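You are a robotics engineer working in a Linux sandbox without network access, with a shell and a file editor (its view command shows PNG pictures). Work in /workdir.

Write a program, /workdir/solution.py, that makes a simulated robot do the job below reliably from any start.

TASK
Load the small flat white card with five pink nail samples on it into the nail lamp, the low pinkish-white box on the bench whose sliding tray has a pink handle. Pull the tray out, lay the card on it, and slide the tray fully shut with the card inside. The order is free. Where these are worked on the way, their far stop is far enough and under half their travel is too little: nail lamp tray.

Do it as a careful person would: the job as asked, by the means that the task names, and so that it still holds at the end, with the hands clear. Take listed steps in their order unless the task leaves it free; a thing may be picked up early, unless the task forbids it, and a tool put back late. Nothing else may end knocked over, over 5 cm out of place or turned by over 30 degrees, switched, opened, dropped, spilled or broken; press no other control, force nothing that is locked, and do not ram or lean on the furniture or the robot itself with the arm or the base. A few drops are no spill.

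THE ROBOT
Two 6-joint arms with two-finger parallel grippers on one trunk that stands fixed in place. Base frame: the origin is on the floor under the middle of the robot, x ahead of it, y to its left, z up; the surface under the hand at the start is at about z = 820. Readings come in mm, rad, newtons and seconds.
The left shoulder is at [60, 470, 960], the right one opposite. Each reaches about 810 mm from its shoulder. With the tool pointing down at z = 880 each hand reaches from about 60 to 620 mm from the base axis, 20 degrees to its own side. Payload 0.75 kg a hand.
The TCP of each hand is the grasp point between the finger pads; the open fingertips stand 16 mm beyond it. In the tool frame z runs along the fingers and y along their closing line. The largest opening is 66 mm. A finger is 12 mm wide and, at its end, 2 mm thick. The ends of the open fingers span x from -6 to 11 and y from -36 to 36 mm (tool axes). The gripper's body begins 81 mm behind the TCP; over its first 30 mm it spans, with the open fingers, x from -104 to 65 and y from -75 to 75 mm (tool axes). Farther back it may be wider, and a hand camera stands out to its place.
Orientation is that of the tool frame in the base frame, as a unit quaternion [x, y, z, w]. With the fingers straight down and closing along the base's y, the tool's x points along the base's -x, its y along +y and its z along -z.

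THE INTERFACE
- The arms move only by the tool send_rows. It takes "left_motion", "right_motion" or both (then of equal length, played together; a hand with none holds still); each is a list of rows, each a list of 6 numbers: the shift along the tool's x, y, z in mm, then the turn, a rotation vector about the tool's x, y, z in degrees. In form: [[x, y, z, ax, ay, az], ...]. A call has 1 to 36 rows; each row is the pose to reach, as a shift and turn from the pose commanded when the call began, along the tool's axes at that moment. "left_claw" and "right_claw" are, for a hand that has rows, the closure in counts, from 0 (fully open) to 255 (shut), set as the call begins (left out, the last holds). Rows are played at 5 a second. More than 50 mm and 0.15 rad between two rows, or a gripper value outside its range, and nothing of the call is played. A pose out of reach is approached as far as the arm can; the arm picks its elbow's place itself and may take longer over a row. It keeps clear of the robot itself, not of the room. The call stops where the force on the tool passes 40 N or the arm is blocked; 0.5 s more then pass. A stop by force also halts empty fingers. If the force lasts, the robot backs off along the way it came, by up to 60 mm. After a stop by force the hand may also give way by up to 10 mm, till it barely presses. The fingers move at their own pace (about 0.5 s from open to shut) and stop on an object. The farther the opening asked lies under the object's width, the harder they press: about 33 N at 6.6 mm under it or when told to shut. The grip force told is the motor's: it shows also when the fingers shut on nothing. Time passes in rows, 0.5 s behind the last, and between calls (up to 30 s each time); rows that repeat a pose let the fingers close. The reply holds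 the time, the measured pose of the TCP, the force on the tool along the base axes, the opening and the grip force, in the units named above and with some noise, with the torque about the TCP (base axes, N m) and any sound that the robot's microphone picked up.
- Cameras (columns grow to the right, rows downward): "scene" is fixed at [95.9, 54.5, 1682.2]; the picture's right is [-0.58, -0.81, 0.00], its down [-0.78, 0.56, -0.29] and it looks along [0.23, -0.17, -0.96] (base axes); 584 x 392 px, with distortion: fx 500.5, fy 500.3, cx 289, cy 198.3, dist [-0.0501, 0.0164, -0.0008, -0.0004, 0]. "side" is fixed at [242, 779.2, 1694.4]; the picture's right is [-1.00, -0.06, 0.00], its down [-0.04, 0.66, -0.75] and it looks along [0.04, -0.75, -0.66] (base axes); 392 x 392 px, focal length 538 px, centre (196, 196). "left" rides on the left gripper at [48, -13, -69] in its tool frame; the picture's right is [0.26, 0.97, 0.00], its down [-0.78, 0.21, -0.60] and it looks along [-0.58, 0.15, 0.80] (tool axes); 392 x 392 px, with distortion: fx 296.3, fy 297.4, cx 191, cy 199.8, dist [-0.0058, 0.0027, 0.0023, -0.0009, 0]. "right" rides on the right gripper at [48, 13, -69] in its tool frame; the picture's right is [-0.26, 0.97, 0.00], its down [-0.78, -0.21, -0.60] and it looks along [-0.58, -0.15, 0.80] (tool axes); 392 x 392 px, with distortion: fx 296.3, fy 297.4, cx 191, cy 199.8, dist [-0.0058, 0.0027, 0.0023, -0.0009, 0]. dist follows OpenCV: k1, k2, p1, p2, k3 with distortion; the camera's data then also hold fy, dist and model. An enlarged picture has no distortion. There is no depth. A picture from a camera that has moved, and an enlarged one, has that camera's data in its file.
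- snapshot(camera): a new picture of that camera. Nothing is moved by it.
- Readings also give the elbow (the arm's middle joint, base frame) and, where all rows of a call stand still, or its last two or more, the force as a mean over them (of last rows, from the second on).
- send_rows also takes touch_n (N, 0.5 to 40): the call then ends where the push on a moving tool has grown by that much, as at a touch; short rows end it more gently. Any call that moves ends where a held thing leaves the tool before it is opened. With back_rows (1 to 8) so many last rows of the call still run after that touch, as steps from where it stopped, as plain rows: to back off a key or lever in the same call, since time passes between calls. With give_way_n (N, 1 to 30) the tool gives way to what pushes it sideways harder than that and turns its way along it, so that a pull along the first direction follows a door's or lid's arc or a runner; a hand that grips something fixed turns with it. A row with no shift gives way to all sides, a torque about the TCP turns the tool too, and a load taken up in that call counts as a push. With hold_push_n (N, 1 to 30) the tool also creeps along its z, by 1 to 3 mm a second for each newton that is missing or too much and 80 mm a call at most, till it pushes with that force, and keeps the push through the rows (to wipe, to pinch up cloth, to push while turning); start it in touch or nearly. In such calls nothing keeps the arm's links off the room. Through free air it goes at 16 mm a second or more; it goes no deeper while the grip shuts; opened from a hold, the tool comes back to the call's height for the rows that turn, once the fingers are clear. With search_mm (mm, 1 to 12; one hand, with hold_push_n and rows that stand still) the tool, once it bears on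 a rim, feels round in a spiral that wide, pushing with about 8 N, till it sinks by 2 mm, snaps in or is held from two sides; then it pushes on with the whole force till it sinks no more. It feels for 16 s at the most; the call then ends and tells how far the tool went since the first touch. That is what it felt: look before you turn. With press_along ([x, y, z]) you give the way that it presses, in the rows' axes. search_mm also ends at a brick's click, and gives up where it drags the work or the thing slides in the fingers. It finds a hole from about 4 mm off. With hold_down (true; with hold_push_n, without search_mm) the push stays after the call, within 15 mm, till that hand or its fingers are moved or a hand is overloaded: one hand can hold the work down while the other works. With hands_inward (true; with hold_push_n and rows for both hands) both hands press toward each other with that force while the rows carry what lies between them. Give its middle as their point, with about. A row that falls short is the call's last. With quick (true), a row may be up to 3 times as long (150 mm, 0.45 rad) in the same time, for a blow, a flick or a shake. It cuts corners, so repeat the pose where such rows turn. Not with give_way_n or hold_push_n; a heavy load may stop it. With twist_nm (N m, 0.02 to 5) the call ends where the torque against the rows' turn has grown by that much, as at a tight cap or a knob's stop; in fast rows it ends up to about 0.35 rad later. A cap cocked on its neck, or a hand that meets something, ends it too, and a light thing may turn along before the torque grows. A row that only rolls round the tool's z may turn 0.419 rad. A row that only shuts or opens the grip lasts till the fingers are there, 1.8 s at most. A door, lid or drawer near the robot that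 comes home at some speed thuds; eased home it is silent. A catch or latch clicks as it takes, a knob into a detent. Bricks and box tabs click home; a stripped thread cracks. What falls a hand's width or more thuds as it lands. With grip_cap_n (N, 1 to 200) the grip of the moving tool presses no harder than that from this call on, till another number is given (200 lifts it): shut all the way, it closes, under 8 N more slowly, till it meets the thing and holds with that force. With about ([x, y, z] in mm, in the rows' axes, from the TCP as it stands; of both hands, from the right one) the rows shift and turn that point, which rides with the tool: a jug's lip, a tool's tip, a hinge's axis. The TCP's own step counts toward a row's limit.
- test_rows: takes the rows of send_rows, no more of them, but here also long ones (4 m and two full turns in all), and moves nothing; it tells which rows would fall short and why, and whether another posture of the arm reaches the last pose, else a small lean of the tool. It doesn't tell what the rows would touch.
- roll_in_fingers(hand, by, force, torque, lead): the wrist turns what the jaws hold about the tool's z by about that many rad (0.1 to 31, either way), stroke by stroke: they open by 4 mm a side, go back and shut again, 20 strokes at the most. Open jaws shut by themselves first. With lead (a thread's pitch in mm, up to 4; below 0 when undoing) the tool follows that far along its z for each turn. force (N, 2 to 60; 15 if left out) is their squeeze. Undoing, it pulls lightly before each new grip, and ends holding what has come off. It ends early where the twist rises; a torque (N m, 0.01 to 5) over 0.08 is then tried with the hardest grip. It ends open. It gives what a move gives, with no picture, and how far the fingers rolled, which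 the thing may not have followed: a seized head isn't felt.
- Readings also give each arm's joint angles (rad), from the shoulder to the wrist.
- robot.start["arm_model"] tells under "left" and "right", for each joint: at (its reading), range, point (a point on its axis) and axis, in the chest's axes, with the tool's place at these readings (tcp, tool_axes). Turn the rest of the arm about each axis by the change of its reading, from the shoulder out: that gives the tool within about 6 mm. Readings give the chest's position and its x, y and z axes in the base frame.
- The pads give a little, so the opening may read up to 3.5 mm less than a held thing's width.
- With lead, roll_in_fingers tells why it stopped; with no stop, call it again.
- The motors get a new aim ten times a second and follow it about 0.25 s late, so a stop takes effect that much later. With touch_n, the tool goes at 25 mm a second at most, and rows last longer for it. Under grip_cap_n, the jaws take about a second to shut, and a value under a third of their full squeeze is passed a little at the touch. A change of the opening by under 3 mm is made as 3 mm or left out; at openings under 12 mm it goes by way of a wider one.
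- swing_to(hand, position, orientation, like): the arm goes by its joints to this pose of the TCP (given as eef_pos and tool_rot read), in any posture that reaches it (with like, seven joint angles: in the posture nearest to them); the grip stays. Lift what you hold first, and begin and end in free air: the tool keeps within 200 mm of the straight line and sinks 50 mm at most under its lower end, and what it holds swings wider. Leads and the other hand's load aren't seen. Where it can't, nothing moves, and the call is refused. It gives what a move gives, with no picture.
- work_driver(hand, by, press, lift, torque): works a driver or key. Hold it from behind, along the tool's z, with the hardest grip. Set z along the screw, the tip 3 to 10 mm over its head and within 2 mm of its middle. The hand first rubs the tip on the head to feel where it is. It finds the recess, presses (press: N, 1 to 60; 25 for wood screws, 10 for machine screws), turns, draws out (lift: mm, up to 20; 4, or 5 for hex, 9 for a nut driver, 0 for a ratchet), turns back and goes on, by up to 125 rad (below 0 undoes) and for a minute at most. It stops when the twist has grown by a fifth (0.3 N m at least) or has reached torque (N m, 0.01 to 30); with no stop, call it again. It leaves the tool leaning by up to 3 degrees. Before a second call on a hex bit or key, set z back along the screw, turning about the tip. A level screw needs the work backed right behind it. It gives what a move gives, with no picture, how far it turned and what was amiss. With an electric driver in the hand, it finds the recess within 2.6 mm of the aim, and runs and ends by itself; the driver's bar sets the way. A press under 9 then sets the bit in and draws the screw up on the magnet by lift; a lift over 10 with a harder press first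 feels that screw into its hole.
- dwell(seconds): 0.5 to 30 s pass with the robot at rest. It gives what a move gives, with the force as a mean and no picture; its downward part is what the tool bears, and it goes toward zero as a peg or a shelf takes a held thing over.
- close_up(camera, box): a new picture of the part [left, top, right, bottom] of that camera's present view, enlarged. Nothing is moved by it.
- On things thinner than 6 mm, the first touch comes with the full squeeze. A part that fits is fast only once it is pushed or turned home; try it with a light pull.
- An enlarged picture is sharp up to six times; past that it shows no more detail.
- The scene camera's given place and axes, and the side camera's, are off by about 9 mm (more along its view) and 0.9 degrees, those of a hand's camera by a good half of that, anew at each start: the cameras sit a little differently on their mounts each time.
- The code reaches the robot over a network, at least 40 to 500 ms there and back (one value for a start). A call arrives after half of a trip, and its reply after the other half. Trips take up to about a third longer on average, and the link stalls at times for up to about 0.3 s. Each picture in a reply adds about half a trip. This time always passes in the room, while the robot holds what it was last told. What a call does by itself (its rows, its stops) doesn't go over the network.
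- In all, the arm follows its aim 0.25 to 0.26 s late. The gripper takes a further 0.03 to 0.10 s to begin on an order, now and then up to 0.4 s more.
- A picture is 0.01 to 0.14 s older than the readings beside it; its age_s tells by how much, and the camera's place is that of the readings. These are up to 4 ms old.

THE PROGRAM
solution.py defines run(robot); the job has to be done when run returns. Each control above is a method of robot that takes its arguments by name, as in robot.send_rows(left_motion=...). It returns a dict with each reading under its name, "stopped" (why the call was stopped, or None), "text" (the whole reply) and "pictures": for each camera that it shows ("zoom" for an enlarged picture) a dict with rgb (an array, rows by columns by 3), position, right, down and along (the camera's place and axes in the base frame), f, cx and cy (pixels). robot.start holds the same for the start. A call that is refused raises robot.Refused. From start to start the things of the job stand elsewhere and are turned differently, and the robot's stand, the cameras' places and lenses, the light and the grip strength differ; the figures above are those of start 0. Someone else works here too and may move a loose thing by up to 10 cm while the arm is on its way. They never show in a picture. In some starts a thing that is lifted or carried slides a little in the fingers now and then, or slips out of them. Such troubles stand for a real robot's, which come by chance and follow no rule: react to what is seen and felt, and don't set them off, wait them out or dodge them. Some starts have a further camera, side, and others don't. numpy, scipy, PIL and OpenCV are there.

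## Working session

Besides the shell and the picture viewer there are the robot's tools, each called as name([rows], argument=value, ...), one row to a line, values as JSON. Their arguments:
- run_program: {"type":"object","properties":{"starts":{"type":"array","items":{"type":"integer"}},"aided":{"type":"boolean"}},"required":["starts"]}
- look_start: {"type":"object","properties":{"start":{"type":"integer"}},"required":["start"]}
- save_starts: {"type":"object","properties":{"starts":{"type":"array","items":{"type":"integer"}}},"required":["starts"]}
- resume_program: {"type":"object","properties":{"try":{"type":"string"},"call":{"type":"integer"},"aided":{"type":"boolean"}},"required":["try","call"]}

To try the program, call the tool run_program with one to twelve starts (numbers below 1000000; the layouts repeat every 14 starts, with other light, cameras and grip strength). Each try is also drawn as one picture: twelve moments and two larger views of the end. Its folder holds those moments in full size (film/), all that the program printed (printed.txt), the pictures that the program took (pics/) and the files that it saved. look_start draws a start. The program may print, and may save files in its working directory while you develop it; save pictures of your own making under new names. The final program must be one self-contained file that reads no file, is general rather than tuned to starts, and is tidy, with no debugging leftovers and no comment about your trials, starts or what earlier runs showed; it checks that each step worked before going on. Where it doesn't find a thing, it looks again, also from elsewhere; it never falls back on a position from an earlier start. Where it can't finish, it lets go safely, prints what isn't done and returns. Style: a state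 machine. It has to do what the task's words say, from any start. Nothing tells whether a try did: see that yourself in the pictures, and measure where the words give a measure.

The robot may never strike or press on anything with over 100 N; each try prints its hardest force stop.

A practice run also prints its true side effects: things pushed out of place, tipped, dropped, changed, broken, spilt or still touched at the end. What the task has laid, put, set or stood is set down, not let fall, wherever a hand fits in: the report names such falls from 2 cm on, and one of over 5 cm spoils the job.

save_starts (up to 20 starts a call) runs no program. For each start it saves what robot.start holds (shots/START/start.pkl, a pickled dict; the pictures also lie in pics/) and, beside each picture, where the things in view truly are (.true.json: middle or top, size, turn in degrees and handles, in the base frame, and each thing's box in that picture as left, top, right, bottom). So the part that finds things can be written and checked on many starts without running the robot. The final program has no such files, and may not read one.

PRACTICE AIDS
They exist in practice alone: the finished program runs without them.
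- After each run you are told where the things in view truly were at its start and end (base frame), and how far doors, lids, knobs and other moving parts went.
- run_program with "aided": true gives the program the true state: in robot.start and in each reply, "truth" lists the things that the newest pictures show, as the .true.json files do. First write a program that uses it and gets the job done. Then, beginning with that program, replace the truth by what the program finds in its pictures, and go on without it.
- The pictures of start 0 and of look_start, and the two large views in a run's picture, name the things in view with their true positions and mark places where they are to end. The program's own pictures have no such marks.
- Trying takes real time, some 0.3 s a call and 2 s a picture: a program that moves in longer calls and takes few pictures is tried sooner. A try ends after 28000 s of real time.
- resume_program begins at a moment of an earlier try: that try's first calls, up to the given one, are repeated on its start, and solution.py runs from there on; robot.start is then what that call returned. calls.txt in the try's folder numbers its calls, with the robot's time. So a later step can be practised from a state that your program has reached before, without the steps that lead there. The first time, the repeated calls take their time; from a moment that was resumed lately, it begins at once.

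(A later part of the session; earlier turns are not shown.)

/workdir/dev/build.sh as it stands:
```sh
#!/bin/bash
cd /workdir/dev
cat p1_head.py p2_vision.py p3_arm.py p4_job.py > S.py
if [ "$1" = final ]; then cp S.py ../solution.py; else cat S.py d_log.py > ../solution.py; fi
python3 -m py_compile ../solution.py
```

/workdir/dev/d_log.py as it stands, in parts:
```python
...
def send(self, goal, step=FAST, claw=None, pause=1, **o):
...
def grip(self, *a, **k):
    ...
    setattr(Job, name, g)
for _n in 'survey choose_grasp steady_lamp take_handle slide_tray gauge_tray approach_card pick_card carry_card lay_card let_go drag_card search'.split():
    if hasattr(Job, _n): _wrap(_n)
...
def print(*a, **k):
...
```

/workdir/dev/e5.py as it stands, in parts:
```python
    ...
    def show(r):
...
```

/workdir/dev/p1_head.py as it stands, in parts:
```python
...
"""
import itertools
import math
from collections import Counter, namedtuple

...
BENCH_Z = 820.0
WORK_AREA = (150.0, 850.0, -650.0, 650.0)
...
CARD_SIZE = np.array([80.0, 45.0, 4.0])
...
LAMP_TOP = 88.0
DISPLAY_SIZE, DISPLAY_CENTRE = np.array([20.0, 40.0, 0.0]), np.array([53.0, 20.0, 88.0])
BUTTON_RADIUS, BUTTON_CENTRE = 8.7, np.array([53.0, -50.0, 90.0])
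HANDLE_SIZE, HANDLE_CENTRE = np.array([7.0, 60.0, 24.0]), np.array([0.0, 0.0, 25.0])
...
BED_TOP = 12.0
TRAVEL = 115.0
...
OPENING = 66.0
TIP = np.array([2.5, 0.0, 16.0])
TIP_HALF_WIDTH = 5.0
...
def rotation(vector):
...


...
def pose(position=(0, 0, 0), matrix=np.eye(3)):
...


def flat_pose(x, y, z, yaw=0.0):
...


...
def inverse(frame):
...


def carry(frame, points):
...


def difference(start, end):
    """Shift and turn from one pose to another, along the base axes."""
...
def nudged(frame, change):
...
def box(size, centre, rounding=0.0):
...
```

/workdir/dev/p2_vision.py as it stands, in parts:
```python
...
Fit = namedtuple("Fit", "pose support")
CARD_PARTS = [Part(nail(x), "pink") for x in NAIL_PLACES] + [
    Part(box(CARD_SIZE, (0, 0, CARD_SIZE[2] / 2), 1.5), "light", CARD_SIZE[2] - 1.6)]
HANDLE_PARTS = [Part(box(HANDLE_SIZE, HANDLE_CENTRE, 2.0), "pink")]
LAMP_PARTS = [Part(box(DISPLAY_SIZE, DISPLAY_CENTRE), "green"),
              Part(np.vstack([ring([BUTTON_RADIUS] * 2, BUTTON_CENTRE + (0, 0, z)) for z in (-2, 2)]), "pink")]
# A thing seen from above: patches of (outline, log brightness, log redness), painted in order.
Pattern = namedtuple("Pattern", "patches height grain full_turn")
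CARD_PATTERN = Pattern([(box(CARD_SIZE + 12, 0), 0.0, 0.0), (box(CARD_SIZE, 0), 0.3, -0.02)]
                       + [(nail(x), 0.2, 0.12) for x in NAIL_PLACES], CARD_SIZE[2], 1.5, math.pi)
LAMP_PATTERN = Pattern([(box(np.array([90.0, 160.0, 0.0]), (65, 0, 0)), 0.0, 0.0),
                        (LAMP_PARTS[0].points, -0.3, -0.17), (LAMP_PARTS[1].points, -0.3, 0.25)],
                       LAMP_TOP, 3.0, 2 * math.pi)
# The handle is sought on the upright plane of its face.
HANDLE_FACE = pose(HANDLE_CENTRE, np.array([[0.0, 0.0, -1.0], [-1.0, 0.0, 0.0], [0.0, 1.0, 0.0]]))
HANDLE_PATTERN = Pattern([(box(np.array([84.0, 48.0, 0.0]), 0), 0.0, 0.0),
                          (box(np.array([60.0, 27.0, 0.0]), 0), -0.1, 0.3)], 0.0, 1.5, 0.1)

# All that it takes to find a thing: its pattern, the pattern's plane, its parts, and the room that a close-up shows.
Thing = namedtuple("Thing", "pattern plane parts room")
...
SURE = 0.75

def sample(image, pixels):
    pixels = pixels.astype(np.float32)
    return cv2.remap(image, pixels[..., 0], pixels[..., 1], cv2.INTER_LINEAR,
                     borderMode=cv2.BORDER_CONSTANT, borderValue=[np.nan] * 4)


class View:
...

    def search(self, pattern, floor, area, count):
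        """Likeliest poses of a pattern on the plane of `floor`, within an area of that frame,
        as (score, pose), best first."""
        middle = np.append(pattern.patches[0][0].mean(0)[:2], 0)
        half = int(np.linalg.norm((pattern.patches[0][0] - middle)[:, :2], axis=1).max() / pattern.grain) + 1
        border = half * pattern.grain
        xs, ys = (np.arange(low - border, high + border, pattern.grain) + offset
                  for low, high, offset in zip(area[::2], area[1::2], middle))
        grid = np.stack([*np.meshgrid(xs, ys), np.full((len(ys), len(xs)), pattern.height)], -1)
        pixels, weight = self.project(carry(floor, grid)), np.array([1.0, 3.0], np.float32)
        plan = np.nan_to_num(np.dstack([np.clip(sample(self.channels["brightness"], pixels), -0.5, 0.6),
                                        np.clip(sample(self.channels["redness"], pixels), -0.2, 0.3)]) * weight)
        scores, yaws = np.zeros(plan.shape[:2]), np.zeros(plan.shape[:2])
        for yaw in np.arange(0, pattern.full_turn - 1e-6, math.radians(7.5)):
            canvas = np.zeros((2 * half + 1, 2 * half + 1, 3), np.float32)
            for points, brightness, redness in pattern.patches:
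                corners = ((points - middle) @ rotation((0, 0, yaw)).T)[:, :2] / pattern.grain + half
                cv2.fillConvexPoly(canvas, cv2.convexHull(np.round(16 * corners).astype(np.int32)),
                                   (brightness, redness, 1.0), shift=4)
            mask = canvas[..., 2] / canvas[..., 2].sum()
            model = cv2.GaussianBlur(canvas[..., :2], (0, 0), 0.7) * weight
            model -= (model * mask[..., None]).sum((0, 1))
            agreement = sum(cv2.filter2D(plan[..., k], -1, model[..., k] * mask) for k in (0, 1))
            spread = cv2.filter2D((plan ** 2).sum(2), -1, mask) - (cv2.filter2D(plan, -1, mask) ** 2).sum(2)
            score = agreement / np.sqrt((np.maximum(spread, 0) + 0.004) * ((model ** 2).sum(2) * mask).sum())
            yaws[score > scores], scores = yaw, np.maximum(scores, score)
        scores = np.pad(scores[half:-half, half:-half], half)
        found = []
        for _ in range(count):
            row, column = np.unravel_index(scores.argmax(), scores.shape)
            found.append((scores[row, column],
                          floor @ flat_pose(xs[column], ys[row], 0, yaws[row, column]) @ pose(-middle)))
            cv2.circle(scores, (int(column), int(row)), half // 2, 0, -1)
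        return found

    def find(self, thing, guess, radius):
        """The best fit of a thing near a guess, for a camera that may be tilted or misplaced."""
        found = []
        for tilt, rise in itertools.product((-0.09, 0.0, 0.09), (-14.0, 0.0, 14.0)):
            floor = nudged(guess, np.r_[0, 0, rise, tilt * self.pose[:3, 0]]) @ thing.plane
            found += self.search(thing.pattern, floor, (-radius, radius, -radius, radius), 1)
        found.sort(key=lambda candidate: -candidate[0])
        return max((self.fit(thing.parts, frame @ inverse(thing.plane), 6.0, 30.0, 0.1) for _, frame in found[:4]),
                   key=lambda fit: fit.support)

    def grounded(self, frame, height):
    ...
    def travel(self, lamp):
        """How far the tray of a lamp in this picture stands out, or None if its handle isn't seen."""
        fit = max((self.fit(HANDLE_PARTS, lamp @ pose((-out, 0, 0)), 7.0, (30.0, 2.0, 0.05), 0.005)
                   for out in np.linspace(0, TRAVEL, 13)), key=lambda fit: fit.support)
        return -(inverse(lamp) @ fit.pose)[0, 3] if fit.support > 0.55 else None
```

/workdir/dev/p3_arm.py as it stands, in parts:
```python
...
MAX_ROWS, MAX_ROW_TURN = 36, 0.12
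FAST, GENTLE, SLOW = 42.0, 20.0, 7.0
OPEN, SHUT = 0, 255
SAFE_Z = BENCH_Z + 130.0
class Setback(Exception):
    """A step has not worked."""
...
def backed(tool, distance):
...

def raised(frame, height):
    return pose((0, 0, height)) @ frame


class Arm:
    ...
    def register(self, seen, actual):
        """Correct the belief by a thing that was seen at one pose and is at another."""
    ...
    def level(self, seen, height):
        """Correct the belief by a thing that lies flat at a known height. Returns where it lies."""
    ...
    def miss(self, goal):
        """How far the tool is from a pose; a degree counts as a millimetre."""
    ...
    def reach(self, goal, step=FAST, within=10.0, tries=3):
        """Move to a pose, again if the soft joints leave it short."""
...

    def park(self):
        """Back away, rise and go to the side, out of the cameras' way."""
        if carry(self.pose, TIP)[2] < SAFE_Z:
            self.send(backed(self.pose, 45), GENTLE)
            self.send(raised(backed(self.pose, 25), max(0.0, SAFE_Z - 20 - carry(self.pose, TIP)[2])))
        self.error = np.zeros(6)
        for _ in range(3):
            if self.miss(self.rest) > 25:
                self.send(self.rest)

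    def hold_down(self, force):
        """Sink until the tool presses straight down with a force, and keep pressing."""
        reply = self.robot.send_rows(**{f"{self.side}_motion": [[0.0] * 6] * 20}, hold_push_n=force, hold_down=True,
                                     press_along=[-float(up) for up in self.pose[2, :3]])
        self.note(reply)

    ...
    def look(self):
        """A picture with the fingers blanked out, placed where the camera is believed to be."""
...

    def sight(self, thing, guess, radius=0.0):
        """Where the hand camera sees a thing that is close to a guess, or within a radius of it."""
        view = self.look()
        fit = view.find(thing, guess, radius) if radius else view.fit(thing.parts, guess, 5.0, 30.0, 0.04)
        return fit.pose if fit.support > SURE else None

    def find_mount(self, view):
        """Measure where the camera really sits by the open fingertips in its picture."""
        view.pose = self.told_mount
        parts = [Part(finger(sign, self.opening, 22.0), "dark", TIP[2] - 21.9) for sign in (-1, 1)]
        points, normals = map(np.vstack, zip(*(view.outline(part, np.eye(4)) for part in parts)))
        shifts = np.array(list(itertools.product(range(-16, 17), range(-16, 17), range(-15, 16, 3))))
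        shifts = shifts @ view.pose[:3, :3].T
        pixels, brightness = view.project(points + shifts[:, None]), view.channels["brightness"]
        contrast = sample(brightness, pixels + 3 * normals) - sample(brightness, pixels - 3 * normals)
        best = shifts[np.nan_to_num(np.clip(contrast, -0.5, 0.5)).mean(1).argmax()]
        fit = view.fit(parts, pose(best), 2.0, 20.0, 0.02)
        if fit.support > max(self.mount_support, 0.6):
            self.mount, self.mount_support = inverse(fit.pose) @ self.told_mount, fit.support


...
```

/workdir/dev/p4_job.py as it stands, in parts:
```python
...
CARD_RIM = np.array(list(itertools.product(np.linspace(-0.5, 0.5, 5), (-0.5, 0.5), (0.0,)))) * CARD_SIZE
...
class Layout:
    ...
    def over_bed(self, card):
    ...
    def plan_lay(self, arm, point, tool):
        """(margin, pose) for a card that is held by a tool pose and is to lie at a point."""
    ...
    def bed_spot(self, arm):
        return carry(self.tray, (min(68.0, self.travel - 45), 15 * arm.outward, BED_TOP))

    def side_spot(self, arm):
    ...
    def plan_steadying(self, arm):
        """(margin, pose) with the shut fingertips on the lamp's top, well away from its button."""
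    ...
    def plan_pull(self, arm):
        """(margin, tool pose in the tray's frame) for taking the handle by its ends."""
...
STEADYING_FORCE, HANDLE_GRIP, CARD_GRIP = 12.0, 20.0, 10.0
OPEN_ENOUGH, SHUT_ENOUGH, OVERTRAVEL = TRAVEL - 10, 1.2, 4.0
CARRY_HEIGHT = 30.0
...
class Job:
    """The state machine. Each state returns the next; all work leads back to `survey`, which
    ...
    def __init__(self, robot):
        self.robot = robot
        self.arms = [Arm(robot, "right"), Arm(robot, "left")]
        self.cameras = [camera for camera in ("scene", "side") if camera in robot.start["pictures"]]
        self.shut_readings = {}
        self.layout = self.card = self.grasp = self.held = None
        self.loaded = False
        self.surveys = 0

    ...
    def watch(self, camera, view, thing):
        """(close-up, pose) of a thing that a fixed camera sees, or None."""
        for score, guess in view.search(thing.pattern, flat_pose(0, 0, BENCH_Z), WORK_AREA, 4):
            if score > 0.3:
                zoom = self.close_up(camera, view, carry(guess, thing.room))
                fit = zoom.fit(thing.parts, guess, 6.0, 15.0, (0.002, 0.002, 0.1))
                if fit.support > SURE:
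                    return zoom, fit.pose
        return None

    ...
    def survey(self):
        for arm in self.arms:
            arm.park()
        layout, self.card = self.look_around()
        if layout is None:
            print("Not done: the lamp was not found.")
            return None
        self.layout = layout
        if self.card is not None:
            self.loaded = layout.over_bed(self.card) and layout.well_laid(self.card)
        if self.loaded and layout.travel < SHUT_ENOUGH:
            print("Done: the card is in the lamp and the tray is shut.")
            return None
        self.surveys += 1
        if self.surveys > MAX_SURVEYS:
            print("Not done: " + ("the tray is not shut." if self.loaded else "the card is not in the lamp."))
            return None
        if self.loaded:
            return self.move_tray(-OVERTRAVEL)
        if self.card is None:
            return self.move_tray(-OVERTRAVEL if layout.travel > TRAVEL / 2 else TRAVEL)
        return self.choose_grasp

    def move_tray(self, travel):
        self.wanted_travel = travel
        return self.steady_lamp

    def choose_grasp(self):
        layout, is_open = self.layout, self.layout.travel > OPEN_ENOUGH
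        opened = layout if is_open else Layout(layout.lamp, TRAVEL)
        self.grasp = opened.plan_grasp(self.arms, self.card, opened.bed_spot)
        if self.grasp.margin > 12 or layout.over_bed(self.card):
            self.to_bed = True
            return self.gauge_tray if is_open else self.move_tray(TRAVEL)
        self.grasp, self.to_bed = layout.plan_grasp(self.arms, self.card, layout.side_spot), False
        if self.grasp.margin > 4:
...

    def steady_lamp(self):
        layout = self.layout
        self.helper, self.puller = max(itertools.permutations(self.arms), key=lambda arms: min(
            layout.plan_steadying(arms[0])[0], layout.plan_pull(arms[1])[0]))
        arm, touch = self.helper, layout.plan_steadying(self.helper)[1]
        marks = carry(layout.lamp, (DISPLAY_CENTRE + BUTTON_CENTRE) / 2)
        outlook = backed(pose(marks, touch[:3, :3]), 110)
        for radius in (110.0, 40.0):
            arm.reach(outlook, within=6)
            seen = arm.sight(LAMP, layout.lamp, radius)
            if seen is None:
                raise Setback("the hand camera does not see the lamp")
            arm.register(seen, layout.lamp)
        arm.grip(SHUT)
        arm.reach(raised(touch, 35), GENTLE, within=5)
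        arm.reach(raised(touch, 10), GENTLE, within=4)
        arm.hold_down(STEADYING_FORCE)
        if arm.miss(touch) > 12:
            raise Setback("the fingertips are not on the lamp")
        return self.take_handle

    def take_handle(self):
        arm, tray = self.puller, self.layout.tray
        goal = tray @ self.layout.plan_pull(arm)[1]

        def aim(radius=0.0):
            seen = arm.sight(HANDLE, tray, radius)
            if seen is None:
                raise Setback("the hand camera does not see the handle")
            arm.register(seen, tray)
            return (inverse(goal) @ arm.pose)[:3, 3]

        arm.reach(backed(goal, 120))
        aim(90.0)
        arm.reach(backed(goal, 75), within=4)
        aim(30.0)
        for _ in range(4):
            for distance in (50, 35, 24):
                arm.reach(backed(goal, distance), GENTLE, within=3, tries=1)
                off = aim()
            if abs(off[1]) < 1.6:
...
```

View /workdir/pics/a.png

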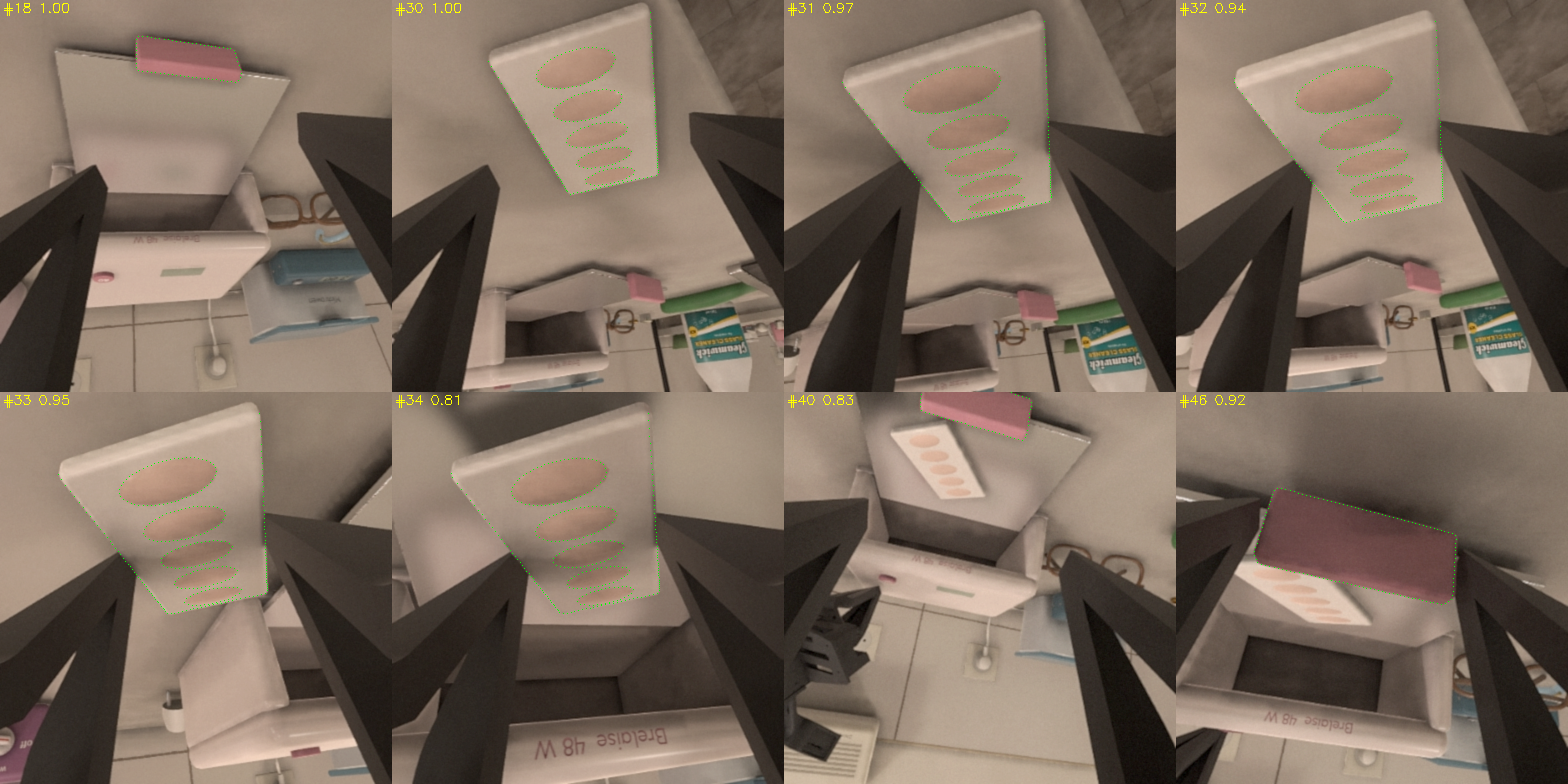

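```bash
cd /workdir/dev; python3 - <<'EOF'
p=open('p2_vision.py').read()
p=p.replace('Pattern = namedtuple("Pattern", "patches height grain full_turn")','Pattern = namedtuple("Pattern", "patches height grain")')
p=p.replace("CARD_SIZE[2], 1.5, math.pi)","CARD_SIZE[2], 1.5)").replace("LAMP_TOP, 3.0, 2 * math.pi)","LAMP_TOP, 3.0)").replace("0.0, 1.5, 0.1)","0.0, 1.5)")
a=p.index("# All that it takes"); b=p.index("SURE = ")
p=p[:a]+'''# `turns` are the yaws (degrees) at which the pattern is sought, `room` is what a close-up has to show.
Thing = namedtuple("Thing", "name pattern plane turns parts room")
CARD = Thing("card", CARD_PATTERN, pose(), np.arange(-90, 90, 7.5), CARD_PARTS, box(CARD_SIZE + 30, 0))
HANDLE = Thing("handle", HANDLE_PATTERN, HANDLE_FACE, [0.0], HANDLE_PARTS, box(HANDLE_SIZE + 30, HANDLE_CENTRE))
LAMP = Thing("lamp", LAMP_PATTERN, pose(), np.arange(-90, 91, 7.5), LAMP_PARTS, np.vstack(
    [box(np.array([60.0, 150.0, 0.0]), (53, 0, LAMP_TOP)), HANDLE.room, HANDLE.room - (TRAVEL, 0, 0)]))
'''+p[b:]
p=p.replace('''    def search(self, pattern, floor, area, count):
        """Likeliest poses of a pattern on the plane of `floor`, within an area of that frame,
        as (score, pose), best first."""
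''','''    def search(self, thing, near, area, count):
        """Likeliest poses of a thing, as (score, pose), best first. It is sought in an area of its
        pattern's plane around the pose `near`."""
        pattern, floor = thing.pattern, near @ thing.plane
''')
p=p.replace("for yaw in np.arange(0, pattern.full_turn - 1e-6, math.radians(7.5)):","for yaw in np.radians(thing.turns):")
p=p.replace('''            found.append((scores[row, column],
                          floor @ flat_pose(xs[column], ys[row], 0, yaws[row, column]) @ pose(-middle)))
''','''            place = flat_pose(xs[column], ys[row], 0, yaws[row, column]) @ pose(-middle)
            found.append((scores[row, column], floor @ place @ inverse(thing.plane)))
''')
p=p.replace('''            floor = nudged(guess, np.r_[0, 0, rise, tilt * self.pose[:3, 0]]) @ thing.plane
            found += self.search(thing.pattern, floor, (-radius, radius, -radius, radius), 1)
        found.sort(key=lambda candidate: -candidate[0])
        return max((self.fit(thing.parts, frame @ inverse(thing.plane), 6.0, 30.0, 0.1) for _, frame in found[:4]),
                   key=lambda fit: fit.support)
''','''            near = nudged(guess, np.r_[0, 0, rise, tilt * self.pose[:3, 0]])
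            found += self.search(thing, near, (-radius, radius, -radius, radius), 1)
        found.sort(key=lambda candidate: -candidate[0])
        return best_fit(self.fit(thing.parts, frame, 6.0, 30.0, 0.1) for _, frame in found[:4])
''')
p=p.replace('''        fit = max((self.fit(HANDLE_PARTS, lamp @ pose((-out, 0, 0)), 7.0, (30.0, 2.0, 0.05), 0.005)
                   for out in np.linspace(0, TRAVEL, 13)), key=lambda fit: fit.support)
''','''        fit = best_fit(self.fit(HANDLE_PARTS, lamp @ pose((-out, 0, 0)), 7.0, (30.0, 2.0, 0.05), 0.005)
                       for out in np.linspace(0, TRAVEL, 13))
''')
p=p.replace('''def sample(image''','''def best_fit(fits):
    return max(fits, key=lambda fit: fit.support)


def sample(image''')
open('p2_vision.py','w').write(p)

p=open('p3_arm.py').read()
p=p.replace("FAST, GENTLE, SLOW = 42.0, 20.0, 7.0","FAST, GENTLE, SLOW, CREEP = 42.0, 20.0, 7.0, 2.0")
p=p.replace('''def raised(frame''','''def facing(tool, distance):
    """Backed off so that the place of the fingertips comes to lie well inside the camera's picture."""
    return tool @ pose((0.22 * distance, 0, -distance))


def raised(frame''')
a=p.index("    def park(self)"); b=p.index("    def hold_down")
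p=p[:a]+'''    def leave(self, way_out):
        """Let go and come clear of the work by a short straight move."""
        if 10 < self.opening < OPENING - 2:
            self.grip(OPEN)
        goal = pose(way_out) @ self.pose
        for _ in range(3):
            if self.miss(goal) > 10:
                self.send(goal, SLOW)

    def park(self):
        """Back away, rise and go to the side, out of the cameras' way, with the fingers open."""
        tip = carry(self.pose, TIP)
        if tip[2] < SAFE_Z:
            self.send(raised(backed(self.pose, 45), max(0.0, SAFE_Z - 40 - tip[2])), GENTLE)
        self.error = np.zeros(6)
        for _ in range(3):
            if self.miss(self.rest) > 25:
                self.send(self.rest)
        if self.opening < OPENING - 2:
            self.grip(OPEN)

'''+p[b:]
a=p.index("    def sight(self"); b=p.index("    def find_mount")
p=p[:a]+'''    def sight(self, thing, guess, radius=0.0):
        """Where the hand camera sees a thing that is close to a guess, or within a radius of it."""
        view = self.look()
        fit = view.fit(thing.parts, guess, 5.0, 30.0, 0.04) if radius < 50 else Fit(guess, 0.0)
        if fit.support < 0.9:
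            fit = best_fit([fit, view.find(thing, guess, max(radius, 20.0))])
        if fit.support < SURE:
            raise Setback(f"the {self.side} hand's camera does not see the {thing.name}")
        return fit.pose

    def seek(self, thing, guess, tool, distance):
        """Face a thing that is only roughly known, from several places if need be, and sight it."""
        for shift in ((0, 0, 0), (0, 0, -50), (0, 45, -30), (0, -45, -30)):
            self.reach(facing(tool, distance) @ pose(shift))
            with contextlib.suppress(Setback):
                return self.sight(thing, guess, 120.0)
        raise Setback(f"the {self.side} hand's camera does not find the {thing.name}")

'''+p[b:]
open('p3_arm.py','w').write(p)
p=open('p1_head.py').read()
p=p.replace("import itertools","import contextlib\nimport itertools").replace("import Counter, namedtuple","import namedtuple")
open('p1_head.py','w').write(p)

p=open('p4_job.py').read()
p=p.replace("view.search(thing.pattern, flat_pose(0, 0, BENCH_Z), WORK_AREA, 4)","view.search(thing, flat_pose(0, 0, BENCH_Z), WORK_AREA, 4)")
p=p.replace("15 * arm.outward, BED_TOP","8 * arm.outward, BED_TOP").replace("min(68.0, self.travel - 45)","min(70.0, self.travel - 44)")
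a=p.index("    def steady_lamp")
p=p[:a]+'''    def steady_lamp(self):
        layout = self.layout
        arm, self.worker = max(itertools.permutations(self.arms), key=lambda arms: min(
            layout.plan_steadying(arms[0])[0], layout.plan_pull(arms[1])[0]))
        touch = layout.plan_steadying(arm)[1]
        marks = pose(carry(layout.lamp, (DISPLAY_CENTRE + BUTTON_CENTRE) / 2), touch[:3, :3])
        arm.register(arm.seek(LAMP, layout.lamp, marks, 150), layout.lamp)
        arm.reach(backed(marks, 100), within=6)
        arm.register(arm.sight(LAMP, layout.lamp), layout.lamp)
        arm.grip(SHUT)
        self.engaged.append((arm, (0, 0, 30)))
        arm.reach(raised(touch, 38), GENTLE, within=5)
        arm.reach(raised(touch, 10), GENTLE, within=4)
        arm.hold_down(STEADYING_FORCE)
        if arm.miss(touch) > 15:
            raise Setback("the fingertips are not on the lamp")
        return self.approach_handle

    def approach_handle(self):
        arm, tray = self.worker, self.layout.tray
        goal = tray @ self.layout.plan_pull(arm)[1]
        arm.register(arm.seek(HANDLE, tray, goal, 125), tray)
        arm.reach(facing(goal, 75), within=5)
        arm.register(arm.sight(HANDLE, tray), tray)
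        self.engaged.append((arm, -35 * goal[:3, 2]))
        return self.take_handle if self.opening else self.push_tray

    def take_handle(self):
        arm, tray = self.worker, self.layout.tray
        goal = tray @ self.layout.plan_pull(arm)[1]

        def advance(distances, step):
            for distance in distances:
                arm.reach(backed(goal, distance), step, within=3, tries=1)
                arm.register(arm.sight(HANDLE, tray), tray)
            return (inverse(goal) @ arm.pose)[:3, 3]

        for _ in range(4):
            if abs(advance((50, 35, 24), GENTLE)[1]) < 1.6 and np.linalg.norm(advance((12, 0), SLOW)) < 6:
                arm.grip(SHUT, HANDLE_GRIP)
                if abs(arm.opening - HANDLE_SIZE[1]) < 4:
                    return self.pull_tray
                arm.grip(OPEN)
            arm.reach(backed(goal, 65), GENTLE, tries=1)
        raise Setback("the fingers did not get round the handle")

    def pull_tray(self):
        arm, layout = self.worker, self.layout
        start = arm.pose
        for short_of_stop, step in ((12, SLOW), (-3, CREEP)):
            way = max(0.0, TRAVEL - short_of_stop - layout.travel)
            arm.reach(pose(-way * layout.lamp[:3, 0]) @ start, step, within=2, tries=1)
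        return self.let_go

    def push_tray(self):
        arm, layout = self.worker, self.layout
        tool = layout.plan_pull(arm)[1]
        leading_corner = TIP - (TIP_HALF_WIDTH, 0, 0)
        tool = pose(HANDLE_CENTRE - (HANDLE_SIZE[0] / 2, 0, 0) - carry(tool, leading_corner)) @ tool
        arm.reach(facing(layout.tray @ tool, 35), GENTLE, within=3, tries=1)
        arm.register(arm.sight(HANDLE, layout.tray), layout.tray)
        arm.grip(SHUT)
        arm.reach(layout.tray @ pose((-6, 0, 0)) @ tool, SLOW, within=3)
        for out, step in ((min(12.0, layout.travel), SLOW), (-OVERTRAVEL, CREEP)):
            arm.reach(layout.lamp @ pose((-out, 0, 0)) @ tool, step, within=OVERTRAVEL - 1, tries=2)
        return self.let_go

    def gauge_tray(self):
        """The empty hand measures the tray in the posture in which it will lay the card."""
        layout, (arm, tool, _) = self.layout, self.grasp
        lay = layout.plan_lay(arm, layout.bed_spot(arm), tool)[1] @ tool
        handle = pose(carry(layout.tray, HANDLE_CENTRE), lay[:3, :3])
        arm.register(arm.seek(HANDLE, layout.tray, handle, 140), layout.tray)
        arm.reach(facing(handle, 80), within=5)
        arm.register(arm.sight(HANDLE, layout.tray), layout.tray)
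        self.error_at_tray = arm.error
        arm.reach(backed(handle, 120))
        return self.approach_card

    def approach_card(self):
        arm, tool, _ = self.grasp

        def follow(seen, shift_allowed):
            if seen[:3, 0] @ self.card[:3, 0] < 0:
                seen = seen @ flat_pose(0, 0, 0, math.pi)
            before, self.card = self.card, arm.level(seen, self.card[2, 3])
            change = difference(before, self.card)
            if abs(change[5]) > 0.25 or np.linalg.norm(change[:3]) > shift_allowed:
                raise Setback("the card has been moved")

        follow(arm.seek(CARD, self.card, self.card @ tool, 125), 65)
        for distance, shift_allowed in ((75, 20), (45, 10), (22, 5)):
            arm.reach(facing(self.card @ tool, distance), GENTLE, within=5, tries=2)
            follow(arm.sight(CARD, self.card), shift_allowed)
        return self.pick_card

    def pick_card(self):
        arm, tool, _ = self.grasp
        self.engaged.append((arm, (0, 0, 25)))
        arm.reach(raised(self.card @ tool, -2.5), SLOW, within=3.5, tries=2)
        arm.grip(SHUT, CARD_GRIP)
        self.held = inverse(tool)
        self.check_hold()
        arm.reach(raised(self.card @ tool, CARRY_HEIGHT), SLOW, within=6)
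        self.check_hold()
        return self.carry_card

    def check_hold(self):
        """Make sure that the card is between the fingers, and measure how it sits there."""
        arm = self.grasp.arm
        view = arm.look()
        if abs(arm.opening - CARD_SIZE[1]) > 5:
            self.held = None
            raise Setback("the card is not between the fingers")
        guess = arm.pose @ self.held
        fit = view.fit(CARD_PARTS, guess, 5.0, 30.0, 0.1)
        if fit.support < SURE:
            fit = best_fit([fit] + [
                view.fit(CARD_PARTS, guess @ pose((shift, 0, 0), rotation((0, tilt, 0))), 5.0, 30.0, 0.1)
                for shift in (-14, -7, 0, 7, 14) for tilt in (-0.4, -0.2, 0, 0.2, 0.4)])
        if fit.support > 0.5:
            self.held = inverse(arm.pose) @ fit.pose

    def carry_card(self):
        layout, (arm, tool, _) = self.layout, self.grasp
        spot = layout.bed_spot(arm) if self.to_bed else layout.side_spot(arm)
        self.target = layout.plan_lay(arm, spot, tool)[1]
        above = raised(self.target @ tool, BENCH_Z + CARRY_HEIGHT - spot[2])
        if self.to_bed:
            beside = nudged(above, np.r_[layout.lamp[:3, :3] @ (-15, 135 * arm.outward, 0), 0, 0, 0])
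            arm.error = self.error_at_tray
            if not layout.over_bed(self.card):
                arm.reach(beside, GENTLE, within=6)
                self.check_hold()
        arm.reach(above, GENTLE, within=6)
        self.check_hold()
        return self.lay_card

    def lay_card(self):
        arm, tool, _ = self.grasp
        goal = self.target @ tool
        rim = carry(goal @ self.held, CARD_RIM)
        shift = self.target[:3, 3] - rim.mean(0)
        shift[2] = max(0.0, self.target[2, 3] - rim[:, 2].min())
        arm.reach(pose(shift) @ goal, SLOW, within=5, tries=2)
        self.held = None
        return self.let_go

    def let_go(self):
        """Set down what is held, then take the hands off their work, the steadying one last."""
        if self.held is not None:
            arm = self.grasp.arm
            card, self.held = arm.pose @ self.held, None
            arm.send(raised(arm.pose, BENCH_Z + BED_TOP * self.layout.over_bed(card) - card[2, 3]), SLOW)
        while self.engaged:
            arm, way_out = self.engaged.pop()
            arm.leave(way_out)
            arm.park()
        return self.survey


def run(robot):
    Job(robot).run()
'''
p=p.replace("self.move_tray(-OVERTRAVEL if layout.travel > TRAVEL / 2 else TRAVEL)","self.move_tray(opening=layout.travel < TRAVEL / 2)").replace("self.move_tray(-OVERTRAVEL)","self.move_tray(opening=False)").replace("self.move_tray(TRAVEL)","self.move_tray(opening=True)")
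p=p.replace('''    def move_tray(self, travel):
        self.wanted_travel = travel''','''    def move_tray(self, opening):
        self.opening = opening''')
p=p.replace("        self.loaded = False\n","        self.engaged = []\n        self.loaded = False\n")
open('p4_job.py','w').write(p)
p=open('d_log.py').read()
p=p.replace("take_handle slide_tray","approach_handle take_handle pull_tray push_tray")
open('d_log.py','w').write(p)
EOF
./build.sh
cat > rep.py <<'EOF'
import sys,re,glob
for d in sys.argv[1:]:
    print('#####',d)
    L=open(d+'/log.txt').read().split('\n')
    low=[l.split()[:3] for l in L if l.startswith('   fit') and 'other' not in l and 0.3<float(l.split()[2])<0.85]
    for l in L:
        if l.startswith('== ') and l.split()[1] in('survey','lay_card','let_go') or l.startswith(('   lamp','   grasp','   TEXT','   hold')) or (l and not l.startswith(('  ','=='))):
            print(re.sub(r' +',' ',re.sub(r'\["\w+ joints.*|array|\(|\)','',l))[:150])
    print(' low fits',' '.join(f'{a[3:]}{b[0]}{c}' for a,b,c in low))
EOF
```

```text
(no output)
```

run_program(starts=[1,8,11], aided=true)

```text
start 1: the program ran to its end; ended at 237 s after 145 calls; force stops 0; side effects: none; picture: runs/010_start1/film.png
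truly, at the start (base frame, mm): nail lamp tray middle [551.0, 100.0, 831.0], slid to 0.0 (shut 0.0, open 115.0); nail sample card middle [425.0, -180.0, 823.0], turned -127.0 degrees; glass cleaner spray trigger middle [398.0, 493.0, 1045.0], turned to -0.0 degrees (shut 0.0, open 20.0); nail lamp start button middle [535.0, 50.0, 909.0], slid to -0.0 (shut 0.0, open 2.0); glass cleaner spray middle [430.0, 475.0, 955.0], turned -30.0 degrees; wax tablet middle [620.0, -170.0, 829.0], turned -90.0 degrees; nail lamp middle [570.0, 100.0, 864.0], turned -90.0 degrees; wax tablet middle [620.0, -230.0, 829.0], turned -90.0 degrees; battery tester middle [545.0, -357.0, 829.0], turned -90.0 degrees; rechargeable battery middle [630.0, -310.0, 845.0], turned -90.0 degrees; wax warmer dial middle [703.0, -160.0, 860.0], turned to 0.0 degrees (shut 0.0, open 160.0); dental drawer middle [513.0, -200.0, 656.0], slid to 0.0 (shut 0.0, open 495.0); battery tester test button middle [545.0, -414.0, 839.0], slid to -0.0 (shut 0.0, open 2.0); rechargeable battery middle [630.0, -345.0, 845.0], turned -90.0 degrees; rechargeable battery middle [630.0, -380.0, 845.0], turned -90.0 degrees; nail lamp plug middle [728.0, 22.0, 836.0], turned 100.0 degrees
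truly, at the end (base frame, mm): nail lamp tray middle [557.0, 101.0, 831.0], slid to 0.0 (shut 0.0, open 115.0); nail sample card middle [560.0, 97.0, 835.0], turned -139.0 degrees; nail lamp bed top [561.0, 101.0, 832.0], turned -92.0 degrees; glass cleaner spray trigger middle [398.0, 493.0, 1045.0], turned to -0.0 degrees (shut 0.0, open 20.0); glass cleaner spray middle [430.0, 475.0, 955.0], turned -30.0 degrees; squeegee middle [360.0, 310.0, 832.0], turned 90.0 degrees; gel brush middle [360.0, -700.0, 825.0], turned 90.0 degrees; nail gel pot middle [360.0, -800.0, 830.0], turned 90.0 degrees; battery tester test button middle [545.0, -414.0, 839.0], slid to -0.0 (shut 0.0, open 2.0); electric toothbrush button middle [605.0, -500.0, 920.0], slid to -0.0 (shut 0.0, open 2.0); tap aerator middle [550.0, 430.0, 827.0], turned -90.0 degrees; battery tester middle [545.0, -357.0, 829.0], turned -90.0 degrees
truly, parts that move: nail lamp tray slides from 0 (shut) to 115 (open) mm: 0 at the start, 0 to 115 on the way, 0 at the end; glass cleaner spray trigger turns from 0 (shut) to 20 (open) degrees: -0 at the start, -0 to -0 on the way, -0 at the end; nail lamp start button slides from 0 (shut) to 2 (open) mm: -0 at the start, -0 to -0 on the way, -0 at the end; wax warmer dial turns from 0 (shut) to 160 (open) degrees: 0 at the start, 0 to 0 on the way, 0 at the end; dental drawer slides from 0 (shut) to 495 (open) mm: 0 at the start, 0 to 0 on the way, 0 at the end; battery tester test button slides from 0 (shut) to 2 (open) mm: -0 at the start, -0 to -0 on the way, -0 at the end; wax warmer lid turns from 0 (shut) to 100 (open) degrees: -0 at the start, -0 to -0 on the way, -0 at the end; ultrasonic cleaner start button slides from 0 (shut) to 2 (open) mm: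 -0 at the start, -0 to -0 on the way, -0 at the end
Done: the card is in the lamp and the tray is shut.

start 8: the program ran to its end; ended at 287 s after 214 calls; force stops 0; side effects: none; picture: runs/010_start8/film.png
truly, at the start (base frame, mm): nail lamp tray middle [551.0, 50.0, 831.0], slid to 0.0 (shut 0.0, open 115.0); nail sample card middle [391.0, -3.0, 823.0], turned 179.0 degrees; squeegee middle [360.0, 260.0, 832.0], turned 90.0 degrees; nail lamp start button middle [535.0, 0.0, 909.0], slid to -0.0 (shut 0.0, open 2.0); glass cleaner spray trigger middle [398.0, 443.0, 1045.0], turned to -0.0 degrees (shut 0.0, open 20.0); glass cleaner spray middle [430.0, 425.0, 955.0], turned -30.0 degrees; folded glasses middle [550.0, 230.0, 841.0], turned -82.0 degrees; nail lamp middle [570.0, 50.0, 864.0], turned -90.0 degrees; wax tablet middle [620.0, -220.0, 829.0], turned -90.0 degrees; wax tablet middle [620.0, -280.0, 829.0], turned -90.0 degrees; tap aerator middle [550.0, 380.0, 827.0], turned -90.0 degrees; wax warmer dial middle [703.0, -210.0, 860.0], turned to 0.0 degrees (shut 0.0, open 160.0); battery tester middle [545.0, -407.0, 829.0], turned -90.0 degrees; rechargeable battery middle [630.0, -360.0, 845.0], turned -90.0 degrees; mouth guard middle [634.0, 343.0, 826.0], turned -60.0 degrees
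truly, at the end (base frame, mm): nail lamp tray middle [558.0, 57.0, 831.0], slid to 0.0 (shut 0.0, open 115.0); nail sample card middle [560.0, 49.0, 835.0], turned -150.0 degrees; nail lamp bed top [562.0, 56.0, 832.0], turned -91.0 degrees; glass cleaner spray trigger middle [398.0, 443.0, 1045.0], turned to -0.0 degrees (shut 0.0, open 20.0); glass cleaner spray middle [430.0, 425.0, 955.0], turned -30.0 degrees; squeegee middle [360.0, 260.0, 832.0], turned 90.0 degrees; battery tester test button middle [545.0, -464.0, 839.0], slid to -0.0 (shut 0.0, open 2.0); electric toothbrush button middle [605.0, -550.0, 920.0], slid to -0.0 (shut 0.0, open 2.0); battery tester middle [545.0, -407.0, 829.0], turned -90.0 degrees; nail gel pot middle [360.0, -850.0, 830.0], turned 90.0 degrees
truly, parts that move: nail lamp tray slides from 0 (shut) to 115 (open) mm: 0 at the start, 0 to 114.4 on the way, 0 at the end; nail lamp start button slides from 0 (shut) to 2 (open) mm: -0 at the start, -0 to -0 on the way, -0 at the end; glass cleaner spray trigger turns from 0 (shut) to 20 (open) degrees: -0 at the start, -0 to -0 on the way, -0 at the end; wax warmer dial turns from 0 (shut) to 160 (open) degrees: 0 at the start, 0 to 0 on the way, 0 at the end; battery tester test button slides from 0 (shut) to 2 (open) mm: -0 at the start, -0 to -0 on the way, -0 at the end; wax warmer lid turns from 0 (shut) to 100 (open) degrees: -0 at the start, -0 to -0 on the way, -0 at the end; ultrasonic cleaner start button slides from 0 (shut) to 2 (open) mm: -0 at the start, -0 to -0 on the way, -0 at the end; electric toothbrush button slides from 0 (shut) to 2 (open) mm: -0 at the start, -0 to -0 on the way, -0 at the end
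pick_card: the right arm was stopped
Done: the card is in the lamp and the tray is shut.

start 11: the program ran to its end; ended at 275 s after 204 calls; force stops 0; side effects: none; picture: runs/010_start11/film.png
truly, at the start (base frame, mm): nail lamp tray middle [601.0, 50.0, 831.0], slid to 0.0 (shut 0.0, open 115.0); nail sample card middle [421.0, -39.0, 823.0], turned 44.0 degrees; nail lamp bed top [605.0, 50.0, 832.0], turned -90.0 degrees; squeegee middle [410.0, 260.0, 832.0], turned 90.0 degrees; nail lamp start button middle [585.0, 0.0, 909.0], slid to -0.0 (shut 0.0, open 2.0); nail lamp middle [620.0, 50.0, 864.0], turned -90.0 degrees; glass cleaner spray trigger middle [448.0, 443.0, 1045.0], turned to -0.0 degrees (shut 0.0, open 20.0); wax tablet middle [670.0, -220.0, 829.0], turned -90.0 degrees; glass cleaner spray middle [480.0, 425.0, 955.0], turned -30.0 degrees; folded glasses middle [600.0, 230.0, 841.0], turned -82.0 degrees; wax tablet middle [670.0, -280.0, 829.0], turned -90.0 degrees
truly, at the end (base frame, mm): nail lamp tray middle [607.0, 49.0, 831.0], slid to 0.0 (shut 0.0, open 115.0); nail sample card middle [608.0, 43.0, 835.0], turned 38.0 degrees; nail lamp bed top [611.0, 50.0, 832.0], turned -90.0 degrees; glass cleaner spray trigger middle [448.0, 443.0, 1045.0], turned to -0.0 degrees (shut 0.0, open 20.0); glass cleaner spray middle [480.0, 425.0, 955.0], turned -30.0 degrees; squeegee middle [410.0, 260.0, 832.0], turned 90.0 degrees; gel brush middle [410.0, -750.0, 825.0], turned 90.0 degrees
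truly, parts that move: nail lamp tray slides from 0 (shut) to 115 (open) mm: 0 at the start, 0 to 113.1 on the way, 0 at the end; nail lamp start button slides from 0 (shut) to 2 (open) mm: -0 at the start, -0 to -0 on the way, -0 at the end; glass cleaner spray trigger turns from 0 (shut) to 20 (open) degrees: -0 at the start, -0 to -0 on the way, -0 at the end; dental drawer slides from 0 (shut) to 495 (open) mm: 0 at the start, 0 to 0 on the way, 0 at the end; wax warmer dial turns from 0 (shut) to 160 (open) degrees: 0 at the start, 0 to 0 on the way, 0 at the end; nails drawer slides from 0 (shut) to 495 (open) mm: 0 at the start, 0 to 0 on the way, 0 at the end; battery tester test button slides from 0 (shut) to 2 (open) mm: -0 at the start, -0 to -0 on the way, -0 at the end; wax warmer lid turns from 0 (shut) to 100 (open) degrees: -0 at the start, -0 to -0 on the way, -0 at the end
approach_card: the right hand's camera does not see the card
Done: the card is in the lamp and the tray is shut.
```

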